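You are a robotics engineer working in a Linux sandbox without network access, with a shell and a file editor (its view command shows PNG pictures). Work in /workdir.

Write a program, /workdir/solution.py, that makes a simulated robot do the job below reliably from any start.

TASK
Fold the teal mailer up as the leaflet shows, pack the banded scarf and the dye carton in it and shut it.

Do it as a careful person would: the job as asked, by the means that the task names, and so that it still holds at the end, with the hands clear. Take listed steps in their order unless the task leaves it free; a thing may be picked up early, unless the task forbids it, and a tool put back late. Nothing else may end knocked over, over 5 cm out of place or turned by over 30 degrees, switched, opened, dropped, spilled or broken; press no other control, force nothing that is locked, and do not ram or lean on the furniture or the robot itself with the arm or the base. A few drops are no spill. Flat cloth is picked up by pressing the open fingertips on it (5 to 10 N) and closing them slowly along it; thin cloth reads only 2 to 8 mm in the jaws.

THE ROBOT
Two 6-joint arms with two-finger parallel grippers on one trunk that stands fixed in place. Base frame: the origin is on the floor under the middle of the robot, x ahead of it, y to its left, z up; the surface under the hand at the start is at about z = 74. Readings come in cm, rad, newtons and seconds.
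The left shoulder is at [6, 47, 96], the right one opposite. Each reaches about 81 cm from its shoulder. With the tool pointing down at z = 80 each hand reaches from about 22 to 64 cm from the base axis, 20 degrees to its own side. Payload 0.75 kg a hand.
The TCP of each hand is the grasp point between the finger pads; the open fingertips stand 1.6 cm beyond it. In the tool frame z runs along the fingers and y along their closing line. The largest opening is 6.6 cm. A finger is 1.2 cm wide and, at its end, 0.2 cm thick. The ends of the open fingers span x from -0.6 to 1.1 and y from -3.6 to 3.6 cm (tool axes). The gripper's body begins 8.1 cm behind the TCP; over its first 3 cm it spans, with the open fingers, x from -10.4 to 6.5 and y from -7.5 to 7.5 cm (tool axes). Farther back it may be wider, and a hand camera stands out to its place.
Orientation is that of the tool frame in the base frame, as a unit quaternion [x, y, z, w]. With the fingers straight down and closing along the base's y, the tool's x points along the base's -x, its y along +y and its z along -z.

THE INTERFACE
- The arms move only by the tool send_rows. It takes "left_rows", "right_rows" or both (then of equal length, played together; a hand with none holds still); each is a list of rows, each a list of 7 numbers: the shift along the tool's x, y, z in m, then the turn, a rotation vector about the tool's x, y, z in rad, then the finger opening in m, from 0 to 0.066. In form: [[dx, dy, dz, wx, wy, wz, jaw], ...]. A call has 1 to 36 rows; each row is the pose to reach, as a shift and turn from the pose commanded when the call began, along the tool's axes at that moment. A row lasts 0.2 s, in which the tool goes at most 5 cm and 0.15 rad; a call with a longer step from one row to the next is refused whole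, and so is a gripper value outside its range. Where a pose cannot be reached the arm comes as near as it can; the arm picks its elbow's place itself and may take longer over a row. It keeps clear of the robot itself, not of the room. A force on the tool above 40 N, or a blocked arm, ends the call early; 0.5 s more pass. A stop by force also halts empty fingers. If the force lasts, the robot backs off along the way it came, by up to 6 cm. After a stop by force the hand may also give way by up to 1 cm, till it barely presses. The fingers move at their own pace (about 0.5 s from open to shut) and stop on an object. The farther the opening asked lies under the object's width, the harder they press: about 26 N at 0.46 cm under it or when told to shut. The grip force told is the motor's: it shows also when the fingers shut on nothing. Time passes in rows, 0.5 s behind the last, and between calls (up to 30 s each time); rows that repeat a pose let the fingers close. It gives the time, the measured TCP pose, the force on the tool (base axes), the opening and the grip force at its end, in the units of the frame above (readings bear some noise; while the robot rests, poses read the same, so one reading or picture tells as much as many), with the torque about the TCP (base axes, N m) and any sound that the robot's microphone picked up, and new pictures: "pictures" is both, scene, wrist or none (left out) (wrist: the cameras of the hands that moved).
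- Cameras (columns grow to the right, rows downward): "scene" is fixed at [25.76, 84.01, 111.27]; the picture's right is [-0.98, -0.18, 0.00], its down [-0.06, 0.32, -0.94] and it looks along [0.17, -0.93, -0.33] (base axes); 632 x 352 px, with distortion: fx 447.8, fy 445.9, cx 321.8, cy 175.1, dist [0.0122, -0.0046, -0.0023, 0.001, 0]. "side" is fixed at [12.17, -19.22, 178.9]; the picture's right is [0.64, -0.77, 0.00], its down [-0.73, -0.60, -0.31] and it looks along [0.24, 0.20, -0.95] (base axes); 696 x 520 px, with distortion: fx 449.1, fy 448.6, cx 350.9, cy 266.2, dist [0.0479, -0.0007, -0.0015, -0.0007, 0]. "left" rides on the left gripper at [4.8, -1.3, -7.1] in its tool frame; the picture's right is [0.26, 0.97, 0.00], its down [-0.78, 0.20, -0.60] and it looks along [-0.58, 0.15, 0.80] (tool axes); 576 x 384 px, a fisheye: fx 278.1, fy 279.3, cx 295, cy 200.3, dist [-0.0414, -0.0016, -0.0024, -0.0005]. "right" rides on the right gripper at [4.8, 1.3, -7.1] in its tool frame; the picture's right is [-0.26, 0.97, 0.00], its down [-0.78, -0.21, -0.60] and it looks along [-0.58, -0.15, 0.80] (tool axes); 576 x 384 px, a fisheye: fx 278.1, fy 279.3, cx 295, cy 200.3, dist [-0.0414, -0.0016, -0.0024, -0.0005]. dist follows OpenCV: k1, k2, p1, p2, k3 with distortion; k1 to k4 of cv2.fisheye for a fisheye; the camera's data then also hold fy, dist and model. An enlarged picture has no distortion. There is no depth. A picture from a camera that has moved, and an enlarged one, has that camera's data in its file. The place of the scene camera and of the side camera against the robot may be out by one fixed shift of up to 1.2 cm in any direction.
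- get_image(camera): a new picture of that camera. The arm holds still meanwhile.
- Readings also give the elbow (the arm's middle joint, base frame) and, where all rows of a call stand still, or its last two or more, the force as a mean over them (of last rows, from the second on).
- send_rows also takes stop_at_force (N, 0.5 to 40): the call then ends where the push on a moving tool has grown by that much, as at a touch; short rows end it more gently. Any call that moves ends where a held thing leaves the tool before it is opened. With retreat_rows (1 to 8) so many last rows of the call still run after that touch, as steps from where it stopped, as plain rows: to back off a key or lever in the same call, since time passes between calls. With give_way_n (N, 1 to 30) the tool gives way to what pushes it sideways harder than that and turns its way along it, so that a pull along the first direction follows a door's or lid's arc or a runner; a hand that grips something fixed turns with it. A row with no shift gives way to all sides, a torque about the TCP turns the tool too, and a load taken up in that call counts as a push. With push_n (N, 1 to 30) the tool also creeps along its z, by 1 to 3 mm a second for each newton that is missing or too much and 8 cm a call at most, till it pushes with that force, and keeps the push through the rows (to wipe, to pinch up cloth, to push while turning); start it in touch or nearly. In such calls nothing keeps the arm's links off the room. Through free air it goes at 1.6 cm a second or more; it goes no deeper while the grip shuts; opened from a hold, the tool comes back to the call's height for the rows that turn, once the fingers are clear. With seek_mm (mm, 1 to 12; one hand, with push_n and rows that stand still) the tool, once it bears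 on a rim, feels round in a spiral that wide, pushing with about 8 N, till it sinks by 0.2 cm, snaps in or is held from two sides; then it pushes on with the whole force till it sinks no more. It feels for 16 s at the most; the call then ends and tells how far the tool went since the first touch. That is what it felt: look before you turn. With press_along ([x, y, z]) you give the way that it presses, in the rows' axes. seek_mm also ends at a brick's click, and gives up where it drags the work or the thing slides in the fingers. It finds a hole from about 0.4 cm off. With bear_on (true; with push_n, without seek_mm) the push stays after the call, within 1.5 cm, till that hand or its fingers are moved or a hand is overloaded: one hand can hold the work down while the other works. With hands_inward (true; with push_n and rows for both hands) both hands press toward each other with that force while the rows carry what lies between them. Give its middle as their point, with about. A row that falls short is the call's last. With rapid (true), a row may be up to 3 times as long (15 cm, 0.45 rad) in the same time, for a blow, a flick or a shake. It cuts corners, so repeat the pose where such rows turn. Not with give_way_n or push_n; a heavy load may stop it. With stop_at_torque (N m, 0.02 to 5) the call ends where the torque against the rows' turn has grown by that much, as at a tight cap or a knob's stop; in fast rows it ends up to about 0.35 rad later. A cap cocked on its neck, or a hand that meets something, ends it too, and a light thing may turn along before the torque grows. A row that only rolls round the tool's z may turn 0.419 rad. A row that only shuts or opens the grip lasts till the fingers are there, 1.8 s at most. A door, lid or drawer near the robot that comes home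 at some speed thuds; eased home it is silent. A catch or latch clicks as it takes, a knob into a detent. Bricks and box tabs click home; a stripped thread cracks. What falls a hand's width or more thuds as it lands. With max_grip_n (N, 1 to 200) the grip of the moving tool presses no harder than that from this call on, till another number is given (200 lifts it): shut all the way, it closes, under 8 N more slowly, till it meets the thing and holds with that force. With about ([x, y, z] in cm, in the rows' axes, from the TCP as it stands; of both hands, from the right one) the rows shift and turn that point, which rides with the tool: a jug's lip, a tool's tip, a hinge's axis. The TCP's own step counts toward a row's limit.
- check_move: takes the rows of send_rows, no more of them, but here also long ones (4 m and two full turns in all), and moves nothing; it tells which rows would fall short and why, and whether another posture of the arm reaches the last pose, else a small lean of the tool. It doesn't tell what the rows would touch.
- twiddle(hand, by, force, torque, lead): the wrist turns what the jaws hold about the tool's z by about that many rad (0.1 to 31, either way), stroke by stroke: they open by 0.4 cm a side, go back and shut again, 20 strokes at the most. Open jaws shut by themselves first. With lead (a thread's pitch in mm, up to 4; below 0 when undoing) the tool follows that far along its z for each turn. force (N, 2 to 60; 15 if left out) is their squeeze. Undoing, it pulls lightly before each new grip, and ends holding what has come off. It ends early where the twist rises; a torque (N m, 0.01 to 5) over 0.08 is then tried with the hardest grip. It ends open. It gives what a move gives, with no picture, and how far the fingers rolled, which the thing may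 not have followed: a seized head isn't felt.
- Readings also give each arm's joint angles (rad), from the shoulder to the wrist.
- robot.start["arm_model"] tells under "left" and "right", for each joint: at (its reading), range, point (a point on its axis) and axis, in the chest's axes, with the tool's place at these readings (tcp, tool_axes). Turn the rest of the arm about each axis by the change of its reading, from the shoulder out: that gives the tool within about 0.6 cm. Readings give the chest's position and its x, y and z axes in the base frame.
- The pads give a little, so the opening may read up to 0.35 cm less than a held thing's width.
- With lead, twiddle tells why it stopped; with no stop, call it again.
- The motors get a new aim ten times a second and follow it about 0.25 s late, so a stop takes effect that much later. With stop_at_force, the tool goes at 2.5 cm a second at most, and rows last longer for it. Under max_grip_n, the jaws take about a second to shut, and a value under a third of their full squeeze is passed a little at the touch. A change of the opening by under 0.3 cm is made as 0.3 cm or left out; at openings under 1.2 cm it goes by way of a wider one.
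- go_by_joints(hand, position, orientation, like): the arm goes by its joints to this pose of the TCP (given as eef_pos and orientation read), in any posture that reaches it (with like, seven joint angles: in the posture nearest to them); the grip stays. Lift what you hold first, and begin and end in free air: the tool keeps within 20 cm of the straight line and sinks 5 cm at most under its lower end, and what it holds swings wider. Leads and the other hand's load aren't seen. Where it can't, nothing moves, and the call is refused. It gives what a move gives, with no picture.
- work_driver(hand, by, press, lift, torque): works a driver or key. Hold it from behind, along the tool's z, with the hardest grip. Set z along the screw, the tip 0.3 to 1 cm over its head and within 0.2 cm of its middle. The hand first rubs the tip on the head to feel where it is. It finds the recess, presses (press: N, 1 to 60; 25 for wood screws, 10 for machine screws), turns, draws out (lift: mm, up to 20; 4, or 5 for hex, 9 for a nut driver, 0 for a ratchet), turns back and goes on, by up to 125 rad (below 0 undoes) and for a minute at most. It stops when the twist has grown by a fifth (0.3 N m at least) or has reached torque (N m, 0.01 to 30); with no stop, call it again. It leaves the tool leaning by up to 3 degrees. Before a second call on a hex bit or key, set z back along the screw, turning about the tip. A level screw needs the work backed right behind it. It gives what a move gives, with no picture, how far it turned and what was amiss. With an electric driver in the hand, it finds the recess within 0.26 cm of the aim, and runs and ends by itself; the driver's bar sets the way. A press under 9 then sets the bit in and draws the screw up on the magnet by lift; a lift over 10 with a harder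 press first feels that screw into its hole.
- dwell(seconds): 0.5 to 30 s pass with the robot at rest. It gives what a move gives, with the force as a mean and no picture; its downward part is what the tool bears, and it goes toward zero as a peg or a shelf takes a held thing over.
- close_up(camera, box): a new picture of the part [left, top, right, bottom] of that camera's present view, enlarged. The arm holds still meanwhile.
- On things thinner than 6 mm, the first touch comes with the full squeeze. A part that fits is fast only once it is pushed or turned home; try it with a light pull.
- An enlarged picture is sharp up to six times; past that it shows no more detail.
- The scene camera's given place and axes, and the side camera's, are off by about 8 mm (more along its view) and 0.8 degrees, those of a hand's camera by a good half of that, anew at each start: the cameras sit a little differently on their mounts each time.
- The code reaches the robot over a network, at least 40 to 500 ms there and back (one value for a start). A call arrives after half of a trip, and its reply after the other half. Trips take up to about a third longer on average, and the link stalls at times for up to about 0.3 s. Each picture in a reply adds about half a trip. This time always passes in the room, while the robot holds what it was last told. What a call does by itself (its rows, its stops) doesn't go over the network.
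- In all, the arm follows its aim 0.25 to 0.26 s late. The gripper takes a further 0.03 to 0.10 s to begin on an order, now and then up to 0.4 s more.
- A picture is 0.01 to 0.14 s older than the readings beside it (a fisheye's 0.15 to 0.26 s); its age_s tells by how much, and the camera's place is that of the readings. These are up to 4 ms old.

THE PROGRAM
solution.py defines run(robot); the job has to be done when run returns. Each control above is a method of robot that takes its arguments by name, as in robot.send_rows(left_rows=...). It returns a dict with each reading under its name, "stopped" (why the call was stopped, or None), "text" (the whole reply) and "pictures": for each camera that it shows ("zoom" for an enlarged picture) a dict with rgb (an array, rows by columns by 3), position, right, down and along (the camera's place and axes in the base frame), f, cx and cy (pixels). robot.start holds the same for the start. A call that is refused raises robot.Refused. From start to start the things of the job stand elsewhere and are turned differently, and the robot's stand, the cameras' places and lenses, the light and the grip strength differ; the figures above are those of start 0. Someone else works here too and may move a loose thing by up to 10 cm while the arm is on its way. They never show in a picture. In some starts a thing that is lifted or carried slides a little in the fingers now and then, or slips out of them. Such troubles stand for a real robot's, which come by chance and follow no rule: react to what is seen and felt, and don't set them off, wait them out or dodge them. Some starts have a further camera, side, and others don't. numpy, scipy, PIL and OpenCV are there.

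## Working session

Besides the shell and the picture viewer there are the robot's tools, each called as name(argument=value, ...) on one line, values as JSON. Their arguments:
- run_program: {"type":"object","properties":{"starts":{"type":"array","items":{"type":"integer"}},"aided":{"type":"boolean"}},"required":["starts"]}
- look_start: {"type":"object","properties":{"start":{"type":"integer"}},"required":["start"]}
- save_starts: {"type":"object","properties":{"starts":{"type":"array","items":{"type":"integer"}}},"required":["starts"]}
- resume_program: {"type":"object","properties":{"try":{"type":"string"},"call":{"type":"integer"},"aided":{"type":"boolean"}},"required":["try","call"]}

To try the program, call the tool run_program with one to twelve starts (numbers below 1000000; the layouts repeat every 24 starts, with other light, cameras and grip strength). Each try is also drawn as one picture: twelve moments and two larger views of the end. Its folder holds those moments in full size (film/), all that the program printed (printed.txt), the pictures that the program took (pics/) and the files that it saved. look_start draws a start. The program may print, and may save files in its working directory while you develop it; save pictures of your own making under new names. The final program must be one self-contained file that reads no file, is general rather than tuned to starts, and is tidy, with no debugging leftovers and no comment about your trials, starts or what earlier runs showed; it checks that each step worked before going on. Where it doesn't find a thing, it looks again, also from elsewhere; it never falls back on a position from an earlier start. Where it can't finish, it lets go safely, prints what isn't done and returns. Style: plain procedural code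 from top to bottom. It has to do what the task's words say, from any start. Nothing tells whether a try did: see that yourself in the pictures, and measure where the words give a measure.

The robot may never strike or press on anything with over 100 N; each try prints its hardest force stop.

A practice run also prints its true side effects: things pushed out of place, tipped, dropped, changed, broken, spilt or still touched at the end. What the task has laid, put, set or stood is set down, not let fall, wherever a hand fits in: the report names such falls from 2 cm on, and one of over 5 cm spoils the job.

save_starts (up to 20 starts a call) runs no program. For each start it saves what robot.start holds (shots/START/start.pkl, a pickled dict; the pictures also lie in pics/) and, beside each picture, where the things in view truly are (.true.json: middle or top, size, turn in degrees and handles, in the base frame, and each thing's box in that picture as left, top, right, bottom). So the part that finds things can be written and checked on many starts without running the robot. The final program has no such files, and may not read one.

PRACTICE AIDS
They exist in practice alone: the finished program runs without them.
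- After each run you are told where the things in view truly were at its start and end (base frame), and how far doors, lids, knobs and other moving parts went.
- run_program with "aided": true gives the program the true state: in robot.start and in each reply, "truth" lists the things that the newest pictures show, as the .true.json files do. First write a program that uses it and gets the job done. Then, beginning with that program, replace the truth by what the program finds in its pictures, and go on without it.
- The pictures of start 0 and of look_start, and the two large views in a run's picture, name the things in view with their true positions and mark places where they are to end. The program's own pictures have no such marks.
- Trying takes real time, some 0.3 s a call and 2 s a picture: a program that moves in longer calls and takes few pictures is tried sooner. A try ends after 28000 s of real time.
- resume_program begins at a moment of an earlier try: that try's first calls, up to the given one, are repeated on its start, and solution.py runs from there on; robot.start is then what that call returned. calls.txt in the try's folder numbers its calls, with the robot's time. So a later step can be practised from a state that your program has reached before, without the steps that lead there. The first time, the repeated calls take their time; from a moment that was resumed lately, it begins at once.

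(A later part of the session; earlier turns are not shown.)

run_program(starts=[0], aided=true)

```text
start 0: the program ran to its end; ended at 6 s after 8 calls; force stops 0; side effects: none; picture: runs/003_start0/film.png
truly, at the start (base frame, cm): teal mailer middle [26.8, 10.2, 74.1], turned -98.0 degrees; banded scarf middle [43.2, -38.2, 75.8], turned 147.0 degrees; teal mailer inside top [27.2, 10.2, 74.3], turned -98.0 degrees; dye carton middle [49.1, -30.1, 75.8], turned 138.0 degrees; goods board middle [46.1, -34.2, 74.4], turned 143.0 degrees; teal mailer back wall middle [35.5, 9.0, 74.1], turned to -0.0 degrees (shut 90.0, open 0.0); teal mailer right outer wall middle [24.9, -2.1, 74.1], turned to -0.0 degrees (shut 90.0, open 0.0); teal mailer right back ear middle [33.7, -2.4, 74.1], turned to 0.0 degrees (shut 90.0, open 0.0); teal mailer front wall middle [18.1, 11.5, 74.1], turned to 0.0 degrees (shut 90.0, open 0.0); teal mailer right wall top middle [24.4, -5.6, 74.1], turned to 0.0 degrees (shut 90.0, open 0.0); teal mailer right front ear middle [16.5, 0.1, 74.1], turned to -0.0 degrees (shut 90.0, open 0.0); teal mailer left outer wall middle [28.6, 22.6, 74.1], turned to -0.0 degrees (shut 90.0, open 0.0); teal mailer left back ear middle [37.0, 20.3, 74.1], turned to 0.0 degrees (shut 90.0, open 0.0); teal mailer lid middle [44.0, 7.7, 74.1], turned to -0.0 degrees (shut 90.0, open 0.0); teal mailer right lid wing middle [42.5, -2.7, 74.1], turned to 0.0 degrees (shut 90.0, open 0.0); teal mailer right inner wall middle [23.9, -9.0, 74.1], turned to 0.0 degrees (shut 90.0, open 0.0)
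truly, at the end (base frame, cm): teal mailer middle [26.8, 10.2, 74.1], turned -98.0 degrees; banded scarf middle [43.2, -38.2, 75.8], turned 147.0 degrees; teal mailer inside top [27.2, 10.2, 74.3], turned -98.0 degrees; dye carton middle [49.1, -30.1, 75.8], turned 138.0 degrees; goods board middle [46.1, -34.2, 74.4], turned 143.0 degrees; teal mailer back wall middle [35.5, 9.0, 74.1], turned to -0.0 degrees (shut 90.0, open 0.0); teal mailer right outer wall middle [24.9, -2.1, 74.1], turned to -0.0 degrees (shut 90.0, open 0.0); teal mailer front wall middle [18.1, 11.5, 74.1], turned to 0.0 degrees (shut 90.0, open 0.0); teal mailer right back ear middle [33.7, -2.4, 74.1], turned to 0.0 degrees (shut 90.0, open 0.0); teal mailer right wall top middle [24.4, -5.6, 74.1], turned to 0.0 degrees (shut 90.0, open 0.0); teal mailer right front ear middle [16.5, 0.1, 74.1], turned to -0.0 degrees (shut 90.0, open 0.0); teal mailer left outer wall middle [28.6, 22.6, 74.1], turned to -0.0 degrees (shut 90.0, open 0.0); teal mailer left back ear middle [37.0, 20.3, 74.1], turned to 0.0 degrees (shut 90.0, open 0.0); teal mailer lid middle [44.0, 7.7, 74.1], turned to -0.0 degrees (shut 90.0, open 0.0); teal mailer right lid wing middle [42.5, -2.7, 74.1], turned to 0.0 degrees (shut 90.0, open 0.0); teal mailer right inner wall middle [23.9, -9.0, 74.1], turned to 0.0 degrees (shut 90.0, open 0.0)
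truly, parts that move: teal mailer back wall turns from 90 (shut) to 0 (open) degrees: -0 at the start, -0 to -0 on the way, -0 at the end; teal mailer right outer wall turns from 90 (shut) to 0 (open) degrees: -0 at the start, -0 to -0 on the way, -0 at the end; teal mailer right back ear turns from 90 (shut) to 0 (open) degrees: 0 at the start, 0 to 0 on the way, 0 at the end; teal mailer front wall turns from 90 (shut) to 0 (open) degrees: 0 at the start, 0 to 0 on the way, 0 at the end; teal mailer right wall top turns from 90 (shut) to 0 (open) degrees: 0 at the start, 0 to 0 on the way, 0 at the end; teal mailer right front ear turns from 90 (shut) to 0 (open) degrees: -0 at the start, -0 to -0 on the way, -0 at the end; teal mailer left outer wall turns from 90 (shut) to 0 (open) degrees: -0 at the start, -0 to -0 on the way, -0 at the end; teal mailer left back ear turns from 90 (shut) to 0 (open) degrees: 0 at the start, 0 to 0 on the way, 0 at the end
ide', 'top': [27.2, 10.2, 74.3], 'size': [14.2, 8.6], 'yaw': -98.0}, {'name': 'dye carton', 'centre': [49.1, -30.1, 75.8], 'size': [9.0, 5.2, 1.8], 'yaw': 138.0, 'tilt': 0, 'foot_top_z': [74.9, 76.7]}, {'name': 'goods board', 'centre': [46.1, -34.2, 74.4], 'size': [16.0, 22.0, 0.9], 'yaw': 143.0, 'tilt': 0, 'foot_top_z': [74.0, 74.9]}, {'name': 'teal mailer back wall', 'centre': [35.5, 9.0, 74.1], 'moves': 'turns', 'axis': [-0.15, -0.99, 0.0], 'pivot': [32.4, 9.4, 74.1], 'now': -0.0, 'shut_open': [90.0, 0.0]}, {'name': 'teal mailer right outer wall', 'centre': [24.9, -2.1, 74.1], 'moves': 'turns', 'axis': [-0.99, 0.15, 0.0], 'pivot': [25.4, 1.0, 74.1], 'now': -0.0, 'shut_open': [90.0, 0.0]}, {'name': 'teal mailer right back ear', 'centre': [33.7, -2.4, 74.1], 'handles': [[33.0, -4.3, 74.1]], 'moves': 'turns', 'axis':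 [-0.99, 0.15, 0.0], 'pivot': [34.2, 0.0, 74.1], 'now': 0.0, 'shut_open': [90.0, 0.0]}, {'name': 'teal mailer front wall', 'centre': [18.1, 11.5, 74.1], 'moves': 'turns', 'axis': [0.15, 0.99, 0.0], 'pivot': [21.2, 11.1, 74.1], 'now': 0.0, 'shut_open': [90.0, 0.0]}, {'name': 'teal mailer right wall top', 'centre': [24.4, -5.6, 74.1], 'moves': 'turns', 'axis': [-0.99, 0.15, 0.0], 'pivot': [24.5, -5.2, 74.1], 'now': 0.0, 'shut_open': [90.0, 0.0]}, {'name': 'teal mailer right front ear', 'centre': [16.5, 0.1, 74.1], 'handles': [[16.6, -1.8, 74.1]], 'moves': 'turns', 'axis': [-0.99, 0.15, 0.0], 'pivot': [16.7, 2.7, 74.1], 'now': -0.0, 'shut_open': [90.0, 0.0]}, {'name': 'teal mailer left outer wall', 'centre': [28.6, 22.6, 74.1], 'moves': 'turns', 'axis': [0.99, -0.15, 0.0], 'pivot': [28.2, 19.5, 74.1], 'now': -0.0, 'shut_open': [90.0, 0.0]}, {'name': 'teal mailer left back ear', 'centre': [37.0, 20.3, 74.1], 'handles': [[36.9, 22.3, 74.1]], 'moves': 'turns', 'axis': [0.99, -0.15, 0.0], 'pivot': [36.9, 17.8, 74.1], 'now': 0.0, 'shut_open': [90.0, 0.0]}, {'name': 'teal mailer lid', 'centre': [44.0, 7.7, 74.1], 'moves': 'turns', 'axis': [-0.15, -0.99, 0.0], 'pivot': [38.6, 8.5, 74.1], 'now': -0.0, 'shut_open': [90.0, 0.0]}, {'name': 'teal mailer right lid wing', 'centre': [42.5, -2.7, 74.1], 'handles': [[43.3, -5.2, 74.1]], 'moves': 'turns', 'axis': [-0.99, 0.15, 0.0], 'pivot': [42.7, -0.4, 74.1], 'now': 0.0, 'shut_open': [90.0, 0.0]}, {'name': 'teal mailer right inner wall', 'centre': [23.9, -9.0, 74.1], 'handles': [[23.6, -11.3, 74.1]], 'moves': 'turns', 'axis': [-0.99, 0.15, 0.0], 'pivot': [24.4, -5.9, 74.1], 'now': 0.0, 'shut_open': [90.0, 0.0]}]
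```

```bash
cd /workdir; ls -R runs/003_start0; cat runs/003_start0/calls.txt; head -c 1500 runs/003_start0/printed.txt
```

```text
runs/003_start0:
blank.png
blank_l.png
blank_s.png
calls.txt
film
film.png
leaf.png
leaf1.png
leaf2.png
leaf3.png
leaf4.png
pics
printed.txt
solution.py

runs/003_start0/film:
00_0s.png
01_0s.png
02_0s.png
03_5s.png
04_5s.png
05_5s.png
06_5s.png
07_5s.png
08_5s.png
09_6s.png
10_6s.png
11_6s.png

runs/003_start0/pics:
000_left.json
000_left.png
000_right.json
000_right.png
000_scene.json
000_scene.png
000_side.json
000_side.png
001_zoom.json
001_zoom.png
002_zoom.json
002_zoom.png
003_zoom.json
003_zoom.png
004_zoom.json
004_zoom.png
005_zoom.json
005_zoom.png
006_zoom.json
006_zoom.png
007_zoom.json
007_zoom.png
008_zoom.json
008_zoom.png
1 0.2 s close_up
2 0.9 s close_up
3 1.6 s close_up
4 2.3 s close_up
5 3.0 s close_up
6 3.7 s close_up
7 4.5 s close_up
8 5.2 s close_up
leaf {'position': array([ 12.17, -19.22, 178.9 ]), 'right': array([ 0.6363, -0.7715,  0.    ]), 'down': array([-0.7328, -0.6044, -0.3125]), 'along': array([ 0.2411,  0.1988, -0.9499]), 'f': 1215.4, 'cx': 122.7, 'cy': 707.6, 'age_s': 0.027, 'rgb': (517, 696, 3)}
leaf1 {'position': array([ 12.17, -19.22, 178.9 ]), 'right': array([ 0.6363, -0.7715,  0.    ]), 'down': array([-0.7328, -0.6044, -0.3125]), 'along': array([ 0.2411,  0.1988, -0.9499]), 'f': 2745.4, 'cx': 35.4, 'cy': 1547.1, 'age_s': 0.035, 'rgb': (517, 696, 3)}
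leaf2 {'position': array([ 12.17, -19.22, 178.9 ]), 'right': array([ 0.6363, -0.7715,  0.    ]), 'down': array([-0.7328, -0.6044, -0.3125]), 'along': array([ 0.2411,  0.1988, -0.9499]), 'f': 2486.4, 'cx': -236.1, 'cy': 1235.9, 'age_s': 0.032, 'rgb': (517, 696, 3)}
leaf3 {'position': array([ 12.17, -19.22, 178.9 ]), 'right': array([ 0.6363, -0.7715,  0.    ]), 'down': array([-0.7328, -0.6044, -0.3125]), 'along': array([ 0.2411,  0.1988, -0.9499]), 'f': 2622.3, 'cx': 106.3, 'cy': 1134.3, 'age_s': 0.043, 'rgb': (517, 696, 3)}
leaf4 {'position': array([ 12.17, -19.22, 178.9 ]), 'right': array([ 0.6363, -0.7715,  0.    ]), 'down': array([-0.7328, -0.6044, -0.3125]), 'along': array([ 0.2411,  0.1988, -0.9499]), 'f': 2467.1, 'cx': -124.9, 'cy': 960.3, 'age_s': 0.024, 'rgb': (517, 696, 3)}
blank {'position': array([ 12.17, -19.22, 178.9 ]), 'right': array([ 0.6363, -0.7715,  0.    ]), 'down': array([-0.7328, -0.6044, -0.3125]), 'along': array([ 0.2411,  0.1988, -0.9499
```

View /workdir/runs/003_start0/leaf.png

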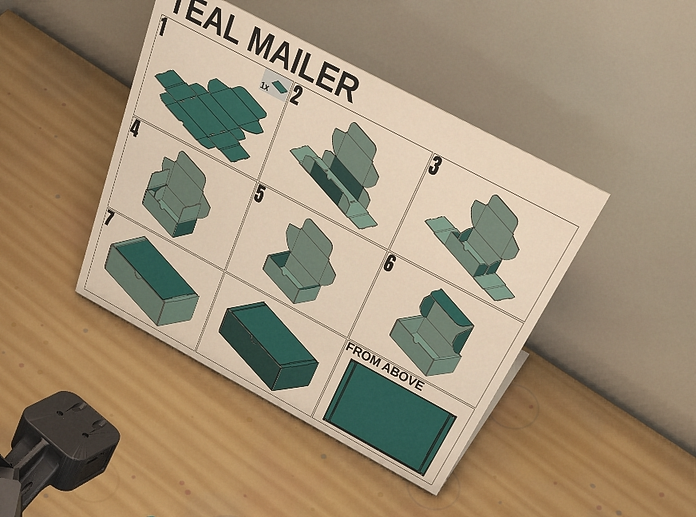

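```bash
cd /workdir/runs/003_start0; python3 -c "
import cv2,numpy as np
a=[cv2.imread(f'leaf{i}.png') for i in (1,2,3,4)]
cv2.imwrite('/workdir/pics/leaf_all.png',np.vstack([np.hstack(a[:2]),np.hstack(a[2:])]))
a=[cv2.resize(cv2.imread(f),(696,480)) for f in ('blank.png','blank_s.png','blank_l.png')]
cv2.imwrite('/workdir/pics/blank_all.png',np.vstack([np.hstack(a[:2]),np.hstack([a[2],a[2]*0])]))
"
```

```text
(no output)
```

View /workdir/pics/leaf_all.png

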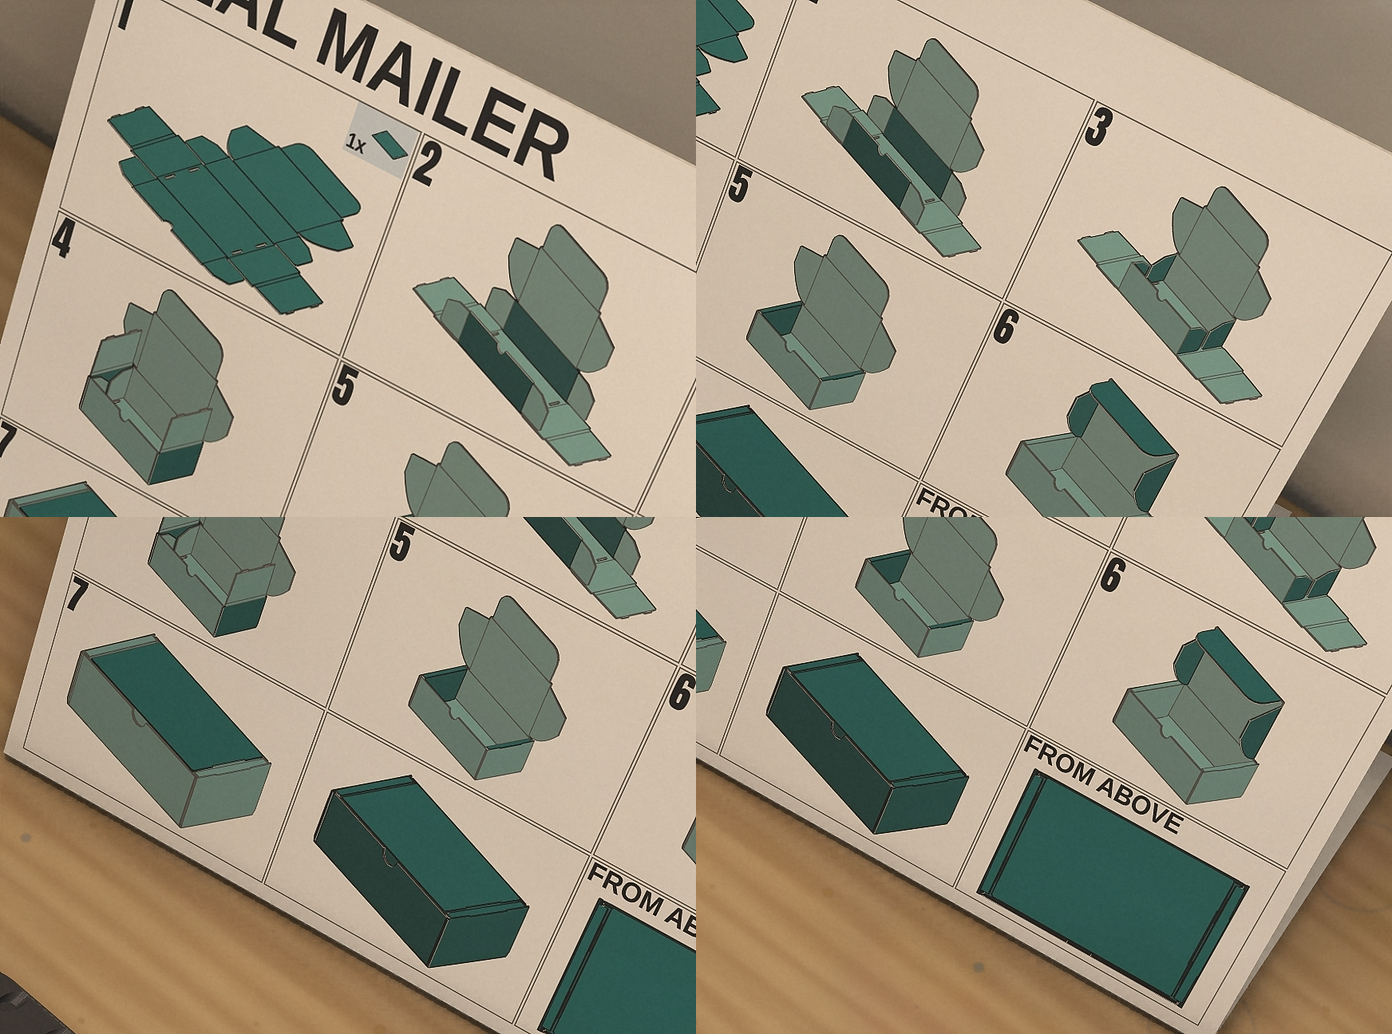

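View /workdir/pics/blank_all.png

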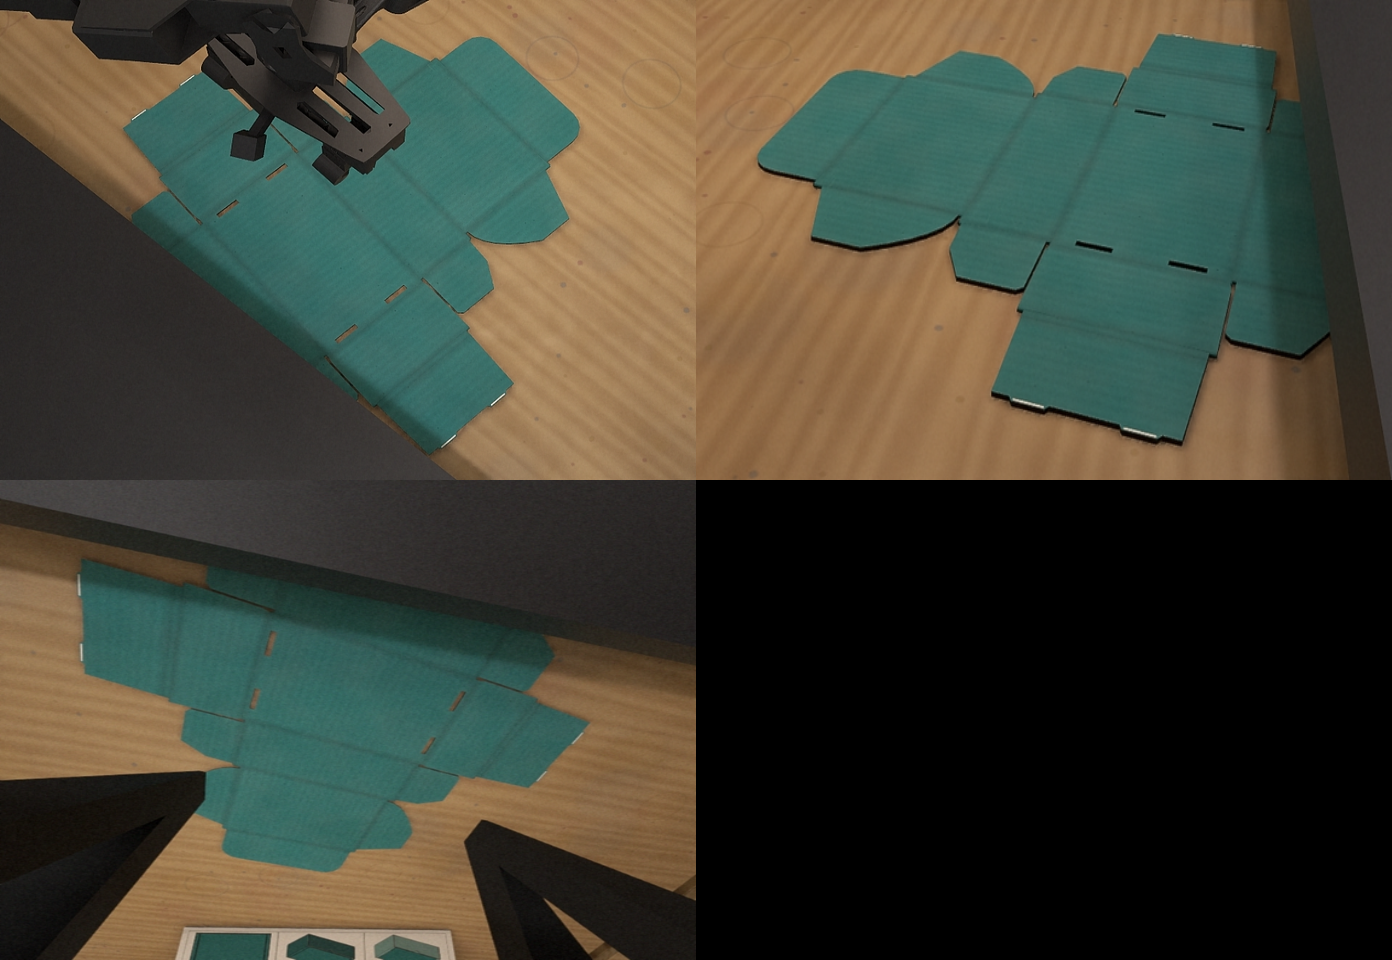

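```bash
cd /workdir; cat > geo0.py <<'E'
import pickle, json, glob, numpy as np, collections
acc=collections.defaultdict(lambda: collections.defaultdict(list))
for i in range(24):
    th={}
    for f in glob.glob(f'shots/{i}/pics/*.true.json'):
        for t in json.load(open(f))['things']: th[t['name']]=t
    m=th['teal mailer']; c=np.array(m['centre'])
    ys=[]
    for n,t in th.items():
        if n=='teal mailer lid': d=np.array(t['centre'])-c; y=np.arctan2(d[1],d[0])-np.pi/2
    a=y; R=np.array([[np.cos(a),-np.sin(a),0],[np.sin(a),np.cos(a),0],[0,0,1]])
    for n,t in th.items():
        if 'pivot' in t:
            acc[n]['c'].append(R.T@(np.array(t['centre'])-c)); acc[n]['p'].append(R.T@(np.array(t['pivot'])-c)); acc[n]['a'].append(R.T@np.array(t['axis']))
            acc[n]['so'].append(t['shut_open'])
            if 'handles' in t: acc[n]['h'].append(R.T@(np.array(t['handles'][0])-c))
    print(i,sorted(set(th)-set(acc)), len([n for n in th if 'pivot' in th[n]]))
np.set_printoptions(precision=2,suppress=True)
for n,d in acc.items():
    print(n,len(d['c']),{k:np.mean(v,0) for k,v in d.items()}, np.std(d['c'],0))
E
python3 geo0.py; python3 - <<'E'
import cv2, numpy as np, pickle
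ims=[]
for i in range(24):
    s=pickle.load(open(f'/workdir/shots/{i}/start.pkl','rb'))
    ims.append(cv2.resize(s['pictures']['side']['rgb'][:,:,::-1],(348,260)))
    print(i,s['pictures']['side']['position'],s['pictures']['scene']['position'],s['pictures']['side']['rgb'].shape,s['pictures']['scene']['rgb'].shape,s['pictures']['left']['rgb'].shape,s['pictures']['left']['f'],s['pictures']['left']['model'])
g=np.vstack([np.hstack(ims[r*6:r*6+6]) for r in range(4)])
cv2.imwrite('/workdir/pics/all_side.png',g)
E
```

```text
0 ['banded scarf', 'dye carton', 'goods board', 'teal mailer', 'teal mailer inside'] 11
1 ['banded scarf', 'dye carton', 'teal mailer', 'teal mailer inside'] 12
2 ['banded scarf', 'dye carton', 'goods board', 'teal mailer', 'teal mailer inside'] 11
3 ['banded scarf', 'dye carton', 'teal mailer', 'teal mailer inside'] 12
4 ['banded scarf', 'dye carton', 'goods board', 'teal mailer', 'teal mailer inside'] 11
5 ['banded scarf', 'dye carton', 'teal mailer', 'teal mailer inside'] 12
6 ['banded scarf', 'dye carton', 'goods board', 'teal mailer', 'teal mailer inside'] 11
7 ['banded scarf', 'dye carton', 'goods board', 'teal mailer', 'teal mailer inside'] 11
8 ['banded scarf', 'dye carton', 'goods board', 'teal mailer', 'teal mailer inside'] 11
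9 ['banded scarf', 'dye carton', 'teal mailer', 'teal mailer inside'] 12
10 ['banded scarf', 'dye carton', 'goods board', 'teal mailer', 'teal mailer inside'] 11
11 ['banded scarf', 'dye carton', 'goods board', 'teal mailer', 'teal mailer inside'] 11
12 ['banded scarf', 'dye carton', 'goods board', 'teal mailer', 'teal mailer inside'] 11
13 ['banded scarf', 'dye carton', 'goods board', 'teal mailer', 'teal mailer inside'] 11
14 ['banded scarf', 'dye carton', 'goods board', 'teal mailer', 'teal mailer inside'] 11
15 ['banded scarf', 'dye carton', 'goods board', 'teal mailer', 'teal mailer inside'] 11
16 ['banded scarf', 'dye carton', 'goods board', 'teal mailer', 'teal mailer inside'] 11
17 ['banded scarf', 'dye carton', 'goods board', 'teal mailer', 'teal mailer inside'] 11
18 ['banded scarf', 'dye carton', 'teal mailer', 'teal mailer inside'] 12
19 ['banded scarf', 'dye carton', 'teal mailer', 'teal mailer inside'] 12
20 ['banded scarf', 'dye carton', 'goods board', 'teal mailer', 'teal mailer inside'] 11
21 ['banded scarf', 'dye carton', 'goods board', 'teal mailer', 'teal mailer inside'] 11
22 ['banded scarf', 'dye carton', 'goods board', 'teal mailer', 'teal mailer inside'] 11
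23 ['banded scarf', 'dye carton', 'goods board', 'teal mailer', 'teal mailer inside'] 11
teal mailer back wall 24 {'c': array([-0.82,  8.36,  0.  ]), 'p': array([-0.53,  5.37,  0.  ]), 'a': array([0.95, 0.09, 0.  ]), 'so': array([90.,  0.])} [2.24 1.46 0.  ]
teal mailer right outer wall 24 {'c': array([11.84,  1.15,  0.  ]), 'p': array([8.86, 0.85, 0.  ]), 'a': array([ 0.09, -0.95,  0.  ]), 'so': array([90.,  0.])} [2.07 3.19 0.  ]
teal mailer right back ear 20 {'c': array([10.89,  8.98,  0.  ]), 'p': array([8.43, 9.07, 0.  ]), 'a': array([ 0.04, -0.98,  0.  ]), 'so': array([90.,  0.]), 'h': array([12.81,  8.67,  0.  ])} [2.29 1.55 0.  ]
teal mailer front wall 23 {'c': array([ 0.85, -8.29,  0.  ]), 'p': array([ 0.54, -5.34,  0.  ]), 'a': array([-0.95, -0.1 ,  0.  ]), 'so': array([90.,  0.])} [2.28 1.49 0.  ]
teal mailer right wall top 20 {'c': array([14.99,  1.78,  0.  ]), 'p': array([14.65,  1.75,  0.  ]), 'a': array([ 0.11, -0.94,  0.  ]), 'so': array([90.,  0.])} [2.88 4.41 0.  ]
teal mailer right front ear 20 {'c': array([11.75, -6.83,  0.  ]), 'p': array([ 9.43, -7.31,  0.  ]), 'a': array([ 0.11, -0.94,  0.  ]), 'so': array([90.,  0.]), 'h': array([13.52, -6.26,  0.  ])} [1.06 4.62 0.  ]
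teal mailer left outer wall 24 {'c': array([-11.87,  -1.17,   0.  ]), 'p': array([-8.85, -0.86,  0.  ]), 'a': array([-0.09,  0.95,  0.  ]), 'so': array([90.,  0.])} [2.08 3.17 0.  ]
teal mailer left back ear 23 {'c': array([-11.68,   7.14,   0.  ]), 'p': array([-9.32,  7.56,  0.  ]), 'a': array([-0.09,  0.95,  0.  ]), 'so': array([90.,  0.]), 'h': array([-13.49,   6.59,   0.  ])} [0.96 4.35 0.  ]
teal mailer lid 14 {'c': array([ 0.  , 17.44,  0.  ]), 'p': array([-0.  , 11.96,  0.  ]), 'a': array([ 1., -0.,  0.]), 'so': array([90.,  0.])} [0.   0.04 0.  ]
teal mailer right lid wing 4 {'c': array([ 9.96, 17.75,  0.  ]), 'p': array([ 7.63, 17.48,  0.  ]), 'a': array([ 0.03, -1.  ,  0.  ]), 'so': array([90.,  0.]), 'h': array([12.22, 18.95,  0.  ])} [0.96 0.49 0.  ]
teal mailer right inner wall 15 {'c': array([18.21,  1.96,  0.  ]), 'p': array([15.29,  1.64,  0.  ]), 'a': array([ 0.1 , -0.94,  0.  ]), 'so': array([90.,  0.]), 'h': array([20.39,  2.17,  0.  ])} [3.78 5.21 0.  ]
teal mailer left lid wing 5 {'c': array([-10.54,  17.5 ,   0.  ]), 'p': array([-8.22, 17.27,  0.  ]), 'a': array([0., 1., 0.]), 'so': array([90.,  0.]), 'h': array([-12.83,  18.61,   0.  ])} [0.01 0.05 0.  ]
teal mailer left wall top 22 {'c': array([-15.09,  -1.62,   0.  ]), 'p': array([-14.75,  -1.59,   0.  ]), 'a': array([-0.1 ,  0.94,  0.  ]), 'so': array([90.,  0.])} [2.76 4.22 0.  ]
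teal mailer left front ear 21 {'c': array([-9.89, -9.37,  0.  ]), 'p': array([-7.51, -9.3 ,  0.  ]), 'a': array([-0.11,  0.94,  0.  ]), 'so': array([90.,  0.]), 'h': array([-11.78,  -9.23,   0.  ])} [4.26 1.84 0.  ]
teal mailer left inner wall 10 {'c': array([-17.15,  -4.09,   0.  ]), 'p': array([-14.41,  -3.44,   0.  ]), 'a': array([-0.21,  0.88,  0.  ]), 'so': array([90.,  0.]), 'h': array([-19.2 ,  -4.58,   0.  ])} [4.7  6.58 0.  ]
teal mailer tuck flap 1 {'c': array([-0.05, 25.71,  0.  ]), 'p': array([-0. , 22.9,  0. ]), 'a': array([ 1., -0.,  0.]), 'so': array([90.,  0.]), 'h': array([-0.06, 27.72,  0.  ])} [0. 0. 0.]
0 [ 12.17 -19.22 178.9 ] [ 25.76  84.01 111.27] (520, 696, 3) (352, 632, 3) (384, 576, 3) 278.1 fisheye
1 [  7.71 -14.65 193.13] [ 51.21  83.07 133.97] (520, 696, 3) (352, 632, 3) (384, 576, 3) 278.1 fisheye
2 [ 52.98  38.69 207.43] [ 36.31 117.78 109.3 ] (520, 696, 3) (352, 632, 3) (384, 576, 3) 278.1 fisheye
3 [ 56.2    4.21 185.55] [ 54.41  96.33 115.04] (520, 696, 3) (352, 632, 3) (384, 576, 3) 278.1 fisheye
4 [ 27.47 -23.18 169.61] [ 14.83  84.76 113.59] (520, 696, 3) (352, 632, 3) (384, 576, 3) 278.1 fisheye
5 [ 21.48   8.29 181.7 ] [ 27.86 -83.3  126.64] (520, 696, 3) (352, 632, 3) (384, 576, 3) 278.1 fisheye
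6 [ 38.63 -22.58 177.94] [ 27.77  89.1  113.79] (520, 696, 3) (352, 632, 3) (384, 576, 3) 278.1 fisheye
7 [ 15.38 -29.39 203.32] [ 21.22 -75.32 119.85] (520, 696, 3) (352, 632, 3) (384, 576, 3) 278.1 fisheye
8 [  4.8   -6.96 171.87] [ 27.6  -86.52 119.94] (520, 696, 3) (352, 632, 3) (384, 576, 3) 278.1 fisheye
9 [ 31.09  -5.88 178.64] [ 24.71  94.8  110.58] (520, 696, 3) (352, 632, 3) (384, 576, 3) 278.1 fisheye
10 [ 32.61 -23.07 169.79] [  30.57 -106.4   132.2 ] (520, 696, 3) (352, 632, 3) (384, 576, 3) 278.1 fisheye
11 [ 11.19   8.33 207.98] [  5.32  87.33 112.27] (520, 696, 3) (352, 632, 3) (384, 576, 3) 278.1 fisheye
12 [ 23.17 -33.51 174.11] [ 21.17 -93.39 112.99] (520, 696, 3) (352, 632, 3) (384, 576, 3) 278.1 fisheye
13 [ 46.55   1.71 182.45] [ 29.71 112.78 125.18] (520, 696, 3) (352, 632, 3) (384, 576, 3) 278.1 fisheye
14 [ -1.66  -7.36 206.87] [ 40.08  78.54 116.66] (520, 696, 3) (352, 632, 3) (384, 576, 3) 278.1 fisheye
15 [ 30.04 -19.21 172.03] [ 30.28 -80.84 123.03] (520, 696, 3) (352, 632, 3) (384, 576, 3) 278.1 fisheye
16 [ 39.06 -23.77 173.18] [ 20.57 -69.98 122.58] (520, 696, 3) (352, 632, 3) (384, 576, 3) 278.1 fisheye
17 [ 39.52  28.75 173.77] [ 39.8   83.88 103.96] (520, 696, 3) (352, 632, 3) (384, 576, 3) 278.1 fisheye
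18 [ -2.5  -12.61 208.63] [ 27.44 -90.03 127.7 ] (520, 696, 3) (352, 632, 3) (384, 576, 3) 278.1 fisheye
19 [ 25.68 -14.37 177.4 ] [ 41.11  83.37 125.73] (520, 696, 3) (352, 632, 3) (384, 576, 3) 278.1 fisheye
20 [ 36.56  22.42 179.8 ] [ 17.46 -90.56 121.21] (520, 696, 3) (352, 632, 3) (384, 576, 3) 278.1 fisheye
21 [ 24.6  -30.51 175.56] [ 25.61 -90.98 113.84] (520, 696, 3) (352, 632, 3) (384, 576, 3) 278.1 fisheye
22 [ 37.19  26.03 180.63] [ 31.39  92.45 116.03] (520, 696, 3) (352, 632, 3) (384, 576, 3) 278.1 fisheye
23 [  9.12   5.24 178.63] [ 32.92 123.12 136.86] (520, 696, 3) (352, 632, 3) (384, 576, 3) 278.1 fisheye
```

View /workdir/pics/all_side.png

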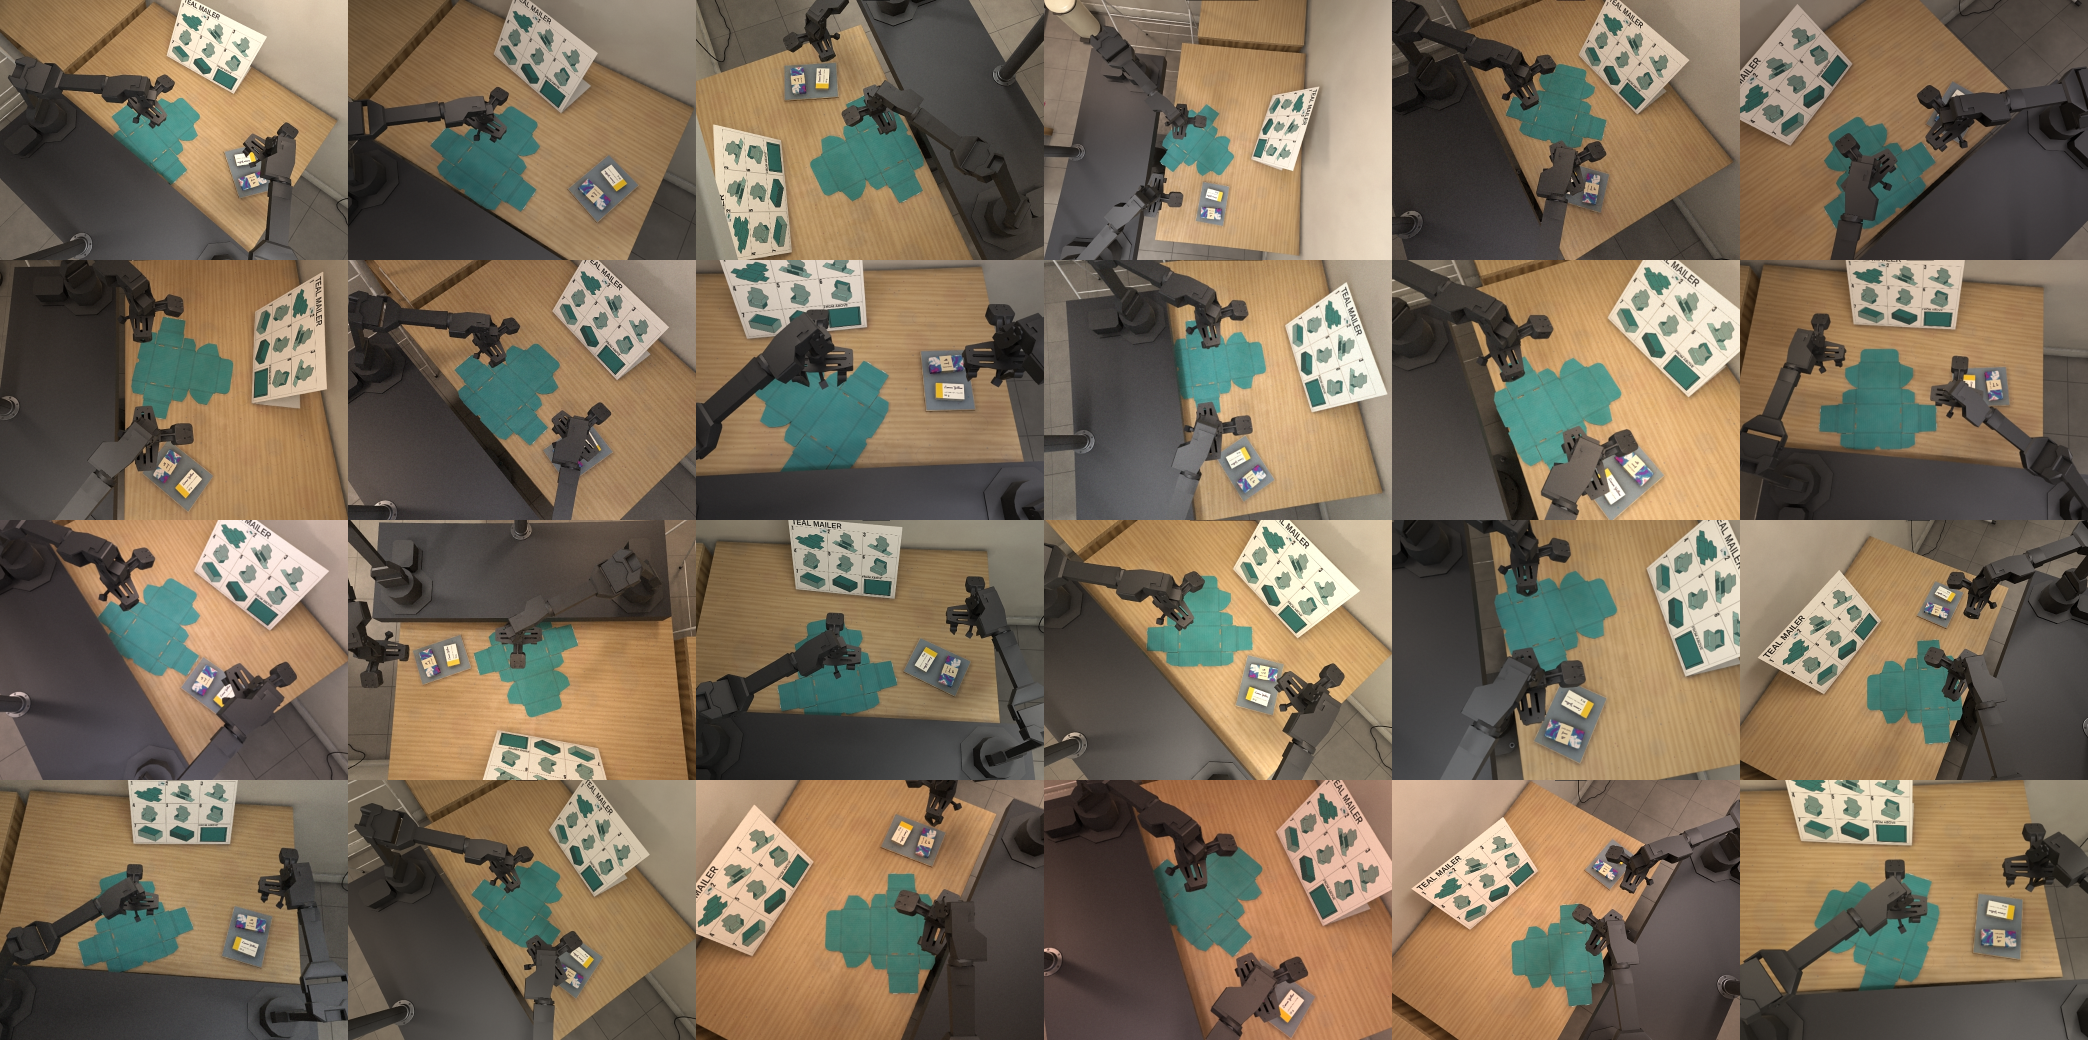

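```bash
cd /workdir; cat > geo0.py <<'E'
import pickle, json, glob, numpy as np, collections
acc=collections.defaultdict(lambda: collections.defaultdict(list))
poses={}
for i in range(24):
    th={}
    for f in glob.glob(f'shots/{i}/pics/*.true.json'):
        for t in json.load(open(f))['things']: th[t['name']]=t
    m=th['teal mailer']; 
    L=np.array(th['teal mailer left outer wall']['centre']);Rr=np.array(th['teal mailer right outer wall']['centre'])
    d=Rr-L; a=np.arctan2(d[1],d[0]); c=(L+Rr+np.array(m['centre']))/3
    poses[i]=(c[0],c[1],a)
    R=np.array([[np.cos(a),-np.sin(a),0],[np.sin(a),np.cos(a),0],[0,0,1]])
    for n,t in th.items():
        if 'pivot' in t:
            acc[n]['c'].append(R.T@(np.array(t['centre'])-c)); acc[n]['p'].append(R.T@(np.array(t['pivot'])-c)); acc[n]['a'].append(R.T@np.array(t['axis']))
            if 'handles' in t: acc[n]['h'].append(R.T@(np.array(t['handles'][0])-c))
np.set_printoptions(precision=3,suppress=True)
for n,d in acc.items():
    print(n[12:],len(d['c']),{k:np.mean(v,0) for k,v in d.items()})
pickle.dump(poses,open('poses.pkl','wb'))
E
python3 geo0.py
cat > lib0.py <<'E'
import numpy as np, cv2, json, pickle
from scipy.spatial.transform import Rotation as Rot
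np.set_printoptions(precision=2,suppress=True,linewidth=200)
E
cat > solution.py <<'E'
import numpy as np, cv2, time
from scipy.spatial.transform import Rotation as Rot
np.set_printoptions(precision=2,suppress=True,linewidth=200)
def run(robot):
    cmd={}
    for h in ('left','right'):
        cmd[h]=[np.array(robot.start[h+'_eef_pos']),Rot.from_quat(robot.start[h+'_orientation']),6.6]
    def move(h,p,R=None,jaw=None,v=4.0,w=0.14,**kw):
        p0,R0,j0=cmd[h]
        p=np.array(p,float); R=R0 if R is None else R; jaw=j0 if jaw is None else jaw
        d=R0.inv().apply(p-p0); rv=(R0.inv()*R).as_rotvec()
        n=int(max(1,np.ceil(np.linalg.norm(d)/v),np.ceil(np.linalg.norm(rv)/w)))
        rows=[list(d*k/n/100)+list(rv*k/n)+[jaw/100] for k in range(1,n+1)]
        t=time.time()
        r=robot.send_rows(**{h+'_rows':rows},**kw)
        cmd[h]=[p,R,jaw]
        print(h,'to',p,'got',np.array(r[h+'_eef_pos']),'rot err',np.degrees((Rot.from_quat(r[h+'_orientation'])*R.inv()).as_rotvec()),'F',r[h+'_force'],r['stopped'],'rows',n,'wall',round(time.time()-t,2))
        return r
    def sv(n,r):
        cv2.imwrite(n+'.png', r['pictures']['zoom']['rgb'][:,:,::-1])
    def proj(c,P):
        d=np.array(P)-c['position']; z=d@c['along']
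        return np.array([c['cx']+c['f']*(d@c['right'])/z,c['cy']+c['f']*(d@c['down'])/z])
    def zoom(n,cam,P,rad):
        c=robot.start['pictures'][cam]; u=proj(c,P); s=rad*c['f']/np.linalg.norm(np.array(P)-c['position'])
        H,W=c['rgb'].shape[:2]
        sv(n,robot.close_up(camera=cam,box=[float(max(0,u[0]-s*W/H)),float(max(0,u[1]-s)),float(min(W,u[0]+s*W/H)),float(min(H,u[1]+s))]))
    r=move('left',[25,60,105]); print(r['text'])
    move('right',[25,-55,105])
    c=np.array([39.4,9.3,74.3]); a=np.radians(-61); X=np.array([np.cos(a),np.sin(a),0]); Y=np.array([-np.sin(a),np.cos(a),0])
    zoom('all','side',c+8*Y,24)
    for i,(x,y) in enumerate([(0,0),(14,0),(-14,0),(9,13),(-9,13),(0,22),(9,-6),(-9,-6)]):
        zoom(f'p{i}','side',c+x*X+y*Y,10)
    D=Rot.from_quat([0,1,0,0])
    move('left',[40,35,88],D)
    zoom('g0','scene',[40,35,97],14)
    zoom('g0t','scene',[40,35,90],5)
    move('left',[40,35,88],Rot.from_euler('z',90,degrees=True)*D)
    zoom('g1','scene',[40,35,97],14)
    zoom('g1t','scene',[40,35,90],5)
    move('left',[40,35,88],jaw=0)
    r=robot.dwell(seconds=1)
    zoom('g2','scene',[40,35,97],14)
    zoom('g2t','scene',[40,35,90],5)
    robot.get_image(camera='left')
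    move('left',[40,35,88],Rot.from_euler('z',-90,degrees=True)*D,jaw=3)
    zoom('g3','scene',[40,35,97],14)
    zoom('g3t','scene',[40,35,90],5)
    robot.get_image(camera='left')
    r=move('left',[40,40,88],D,jaw=0)
    r=move('left',[40,40,70],D,jaw=0,stop_at_force=8)
    print(r['text']); print(r.keys())
    zoom('g4t','scene',[40,40,75],4)
    r=robot.send_rows(left_rows=[[0,0,0,0,0,0,0]]*3); print(r['text'])
    r=robot.send_rows(left_rows=[[0,0,-0.02,0,0,0,0]]*3); print(r['text'])
    r=robot.check_move(left_rows=[[0,0,-0.8,0,0,0,0]]); print(r)
E
```

```text
back wall 24 {'c': array([0.008, 8.821, 0.   ]), 'p': array([0.   , 5.661, 0.   ]), 'a': array([1.   , 0.001, 0.   ])}
right outer wall 24 {'c': array([12.498, -0.003,  0.   ]), 'p': array([ 9.348, -0.008,  0.   ]), 'a': array([ 0.001, -1.   ,  0.   ])}
right back ear 20 {'c': array([11.495,  8.671,  0.   ]), 'p': array([8.99 , 8.873, 0.   ]), 'a': array([ 0.001, -1.   ,  0.   ]), 'h': array([13.438,  8.276,  0.   ])}
front wall 23 {'c': array([ 0.004, -8.753,  0.   ]), 'p': array([ 0.002, -5.646,  0.   ]), 'a': array([-1.   , -0.001,  0.   ])}
right wall top 20 {'c': array([15.991,  0.   ,  0.   ]), 'p': array([15.627,  0.024,  0.   ]), 'a': array([ 0.002, -1.   ,  0.   ])}
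right front ear 20 {'c': array([11.509, -8.644,  0.   ]), 'p': array([ 9.008, -8.861,  0.   ]), 'a': array([ 0.001, -1.   ,  0.   ]), 'h': array([13.443, -8.259,  0.   ])}
left outer wall 24 {'c': array([-12.504,  -0.003,   0.   ]), 'p': array([-9.321,  0.005,  0.   ]), 'a': array([-0.001,  1.   ,  0.   ])}
left back ear 23 {'c': array([-11.495,   8.659,   0.   ]), 'p': array([-8.986,  8.866,  0.   ]), 'a': array([-0.001,  1.   ,  0.   ]), 'h': array([-13.445,   8.27 ,   0.   ])}
lid 14 {'c': array([-0.003, 17.444,  0.   ]), 'p': array([-0.002, 11.959,  0.   ]), 'a': array([ 1.002, -0.001,  0.   ])}
right lid wing 4 {'c': array([10.511, 17.492,  0.   ]), 'p': array([ 8.177, 17.291,  0.   ]), 'a': array([-0., -1.,  0.]), 'h': array([12.812, 18.621,  0.   ])}
right inner wall 15 {'c': array([19.416,  0.029,  0.   ]), 'p': array([16.303,  0.025,  0.   ]), 'a': array([ 0.002, -1.   ,  0.   ]), 'h': array([21.739,  0.016,  0.   ])}
left lid wing 5 {'c': array([-10.52 ,  17.498,   0.   ]), 'p': array([-8.201, 17.271,  0.   ]), 'a': array([0.002, 1.002, 0.   ]), 'h': array([-12.815,  18.61 ,   0.   ])}
left wall top 22 {'c': array([-15.986,   0.004,   0.   ]), 'p': array([-15.627,  -0.   ,   0.   ]), 'a': array([-0.001,  1.   ,  0.   ])}
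left front ear 21 {'c': array([-11.484,  -8.66 ,   0.   ]), 'p': array([-8.98 , -8.875,  0.   ]), 'a': array([-0.001,  1.   ,  0.   ]), 'h': array([-13.441,  -8.286,   0.   ])}
left inner wall 10 {'c': array([-19.394,  -0.005,   0.   ]), 'p': array([-16.305,  -0.006,   0.   ]), 'a': array([0.001, 1.   , 0.   ]), 'h': array([-21.726,  -0.004,   0.   ])}
tuck flap 1 {'c': array([-0.005, 25.676,  0.   ]), 'p': array([ 0.036, 22.86 ,  0.   ]), 'a': array([ 1.004, -0.002,  0.   ]), 'h': array([-0.02 , 27.686,  0.   ])}
```

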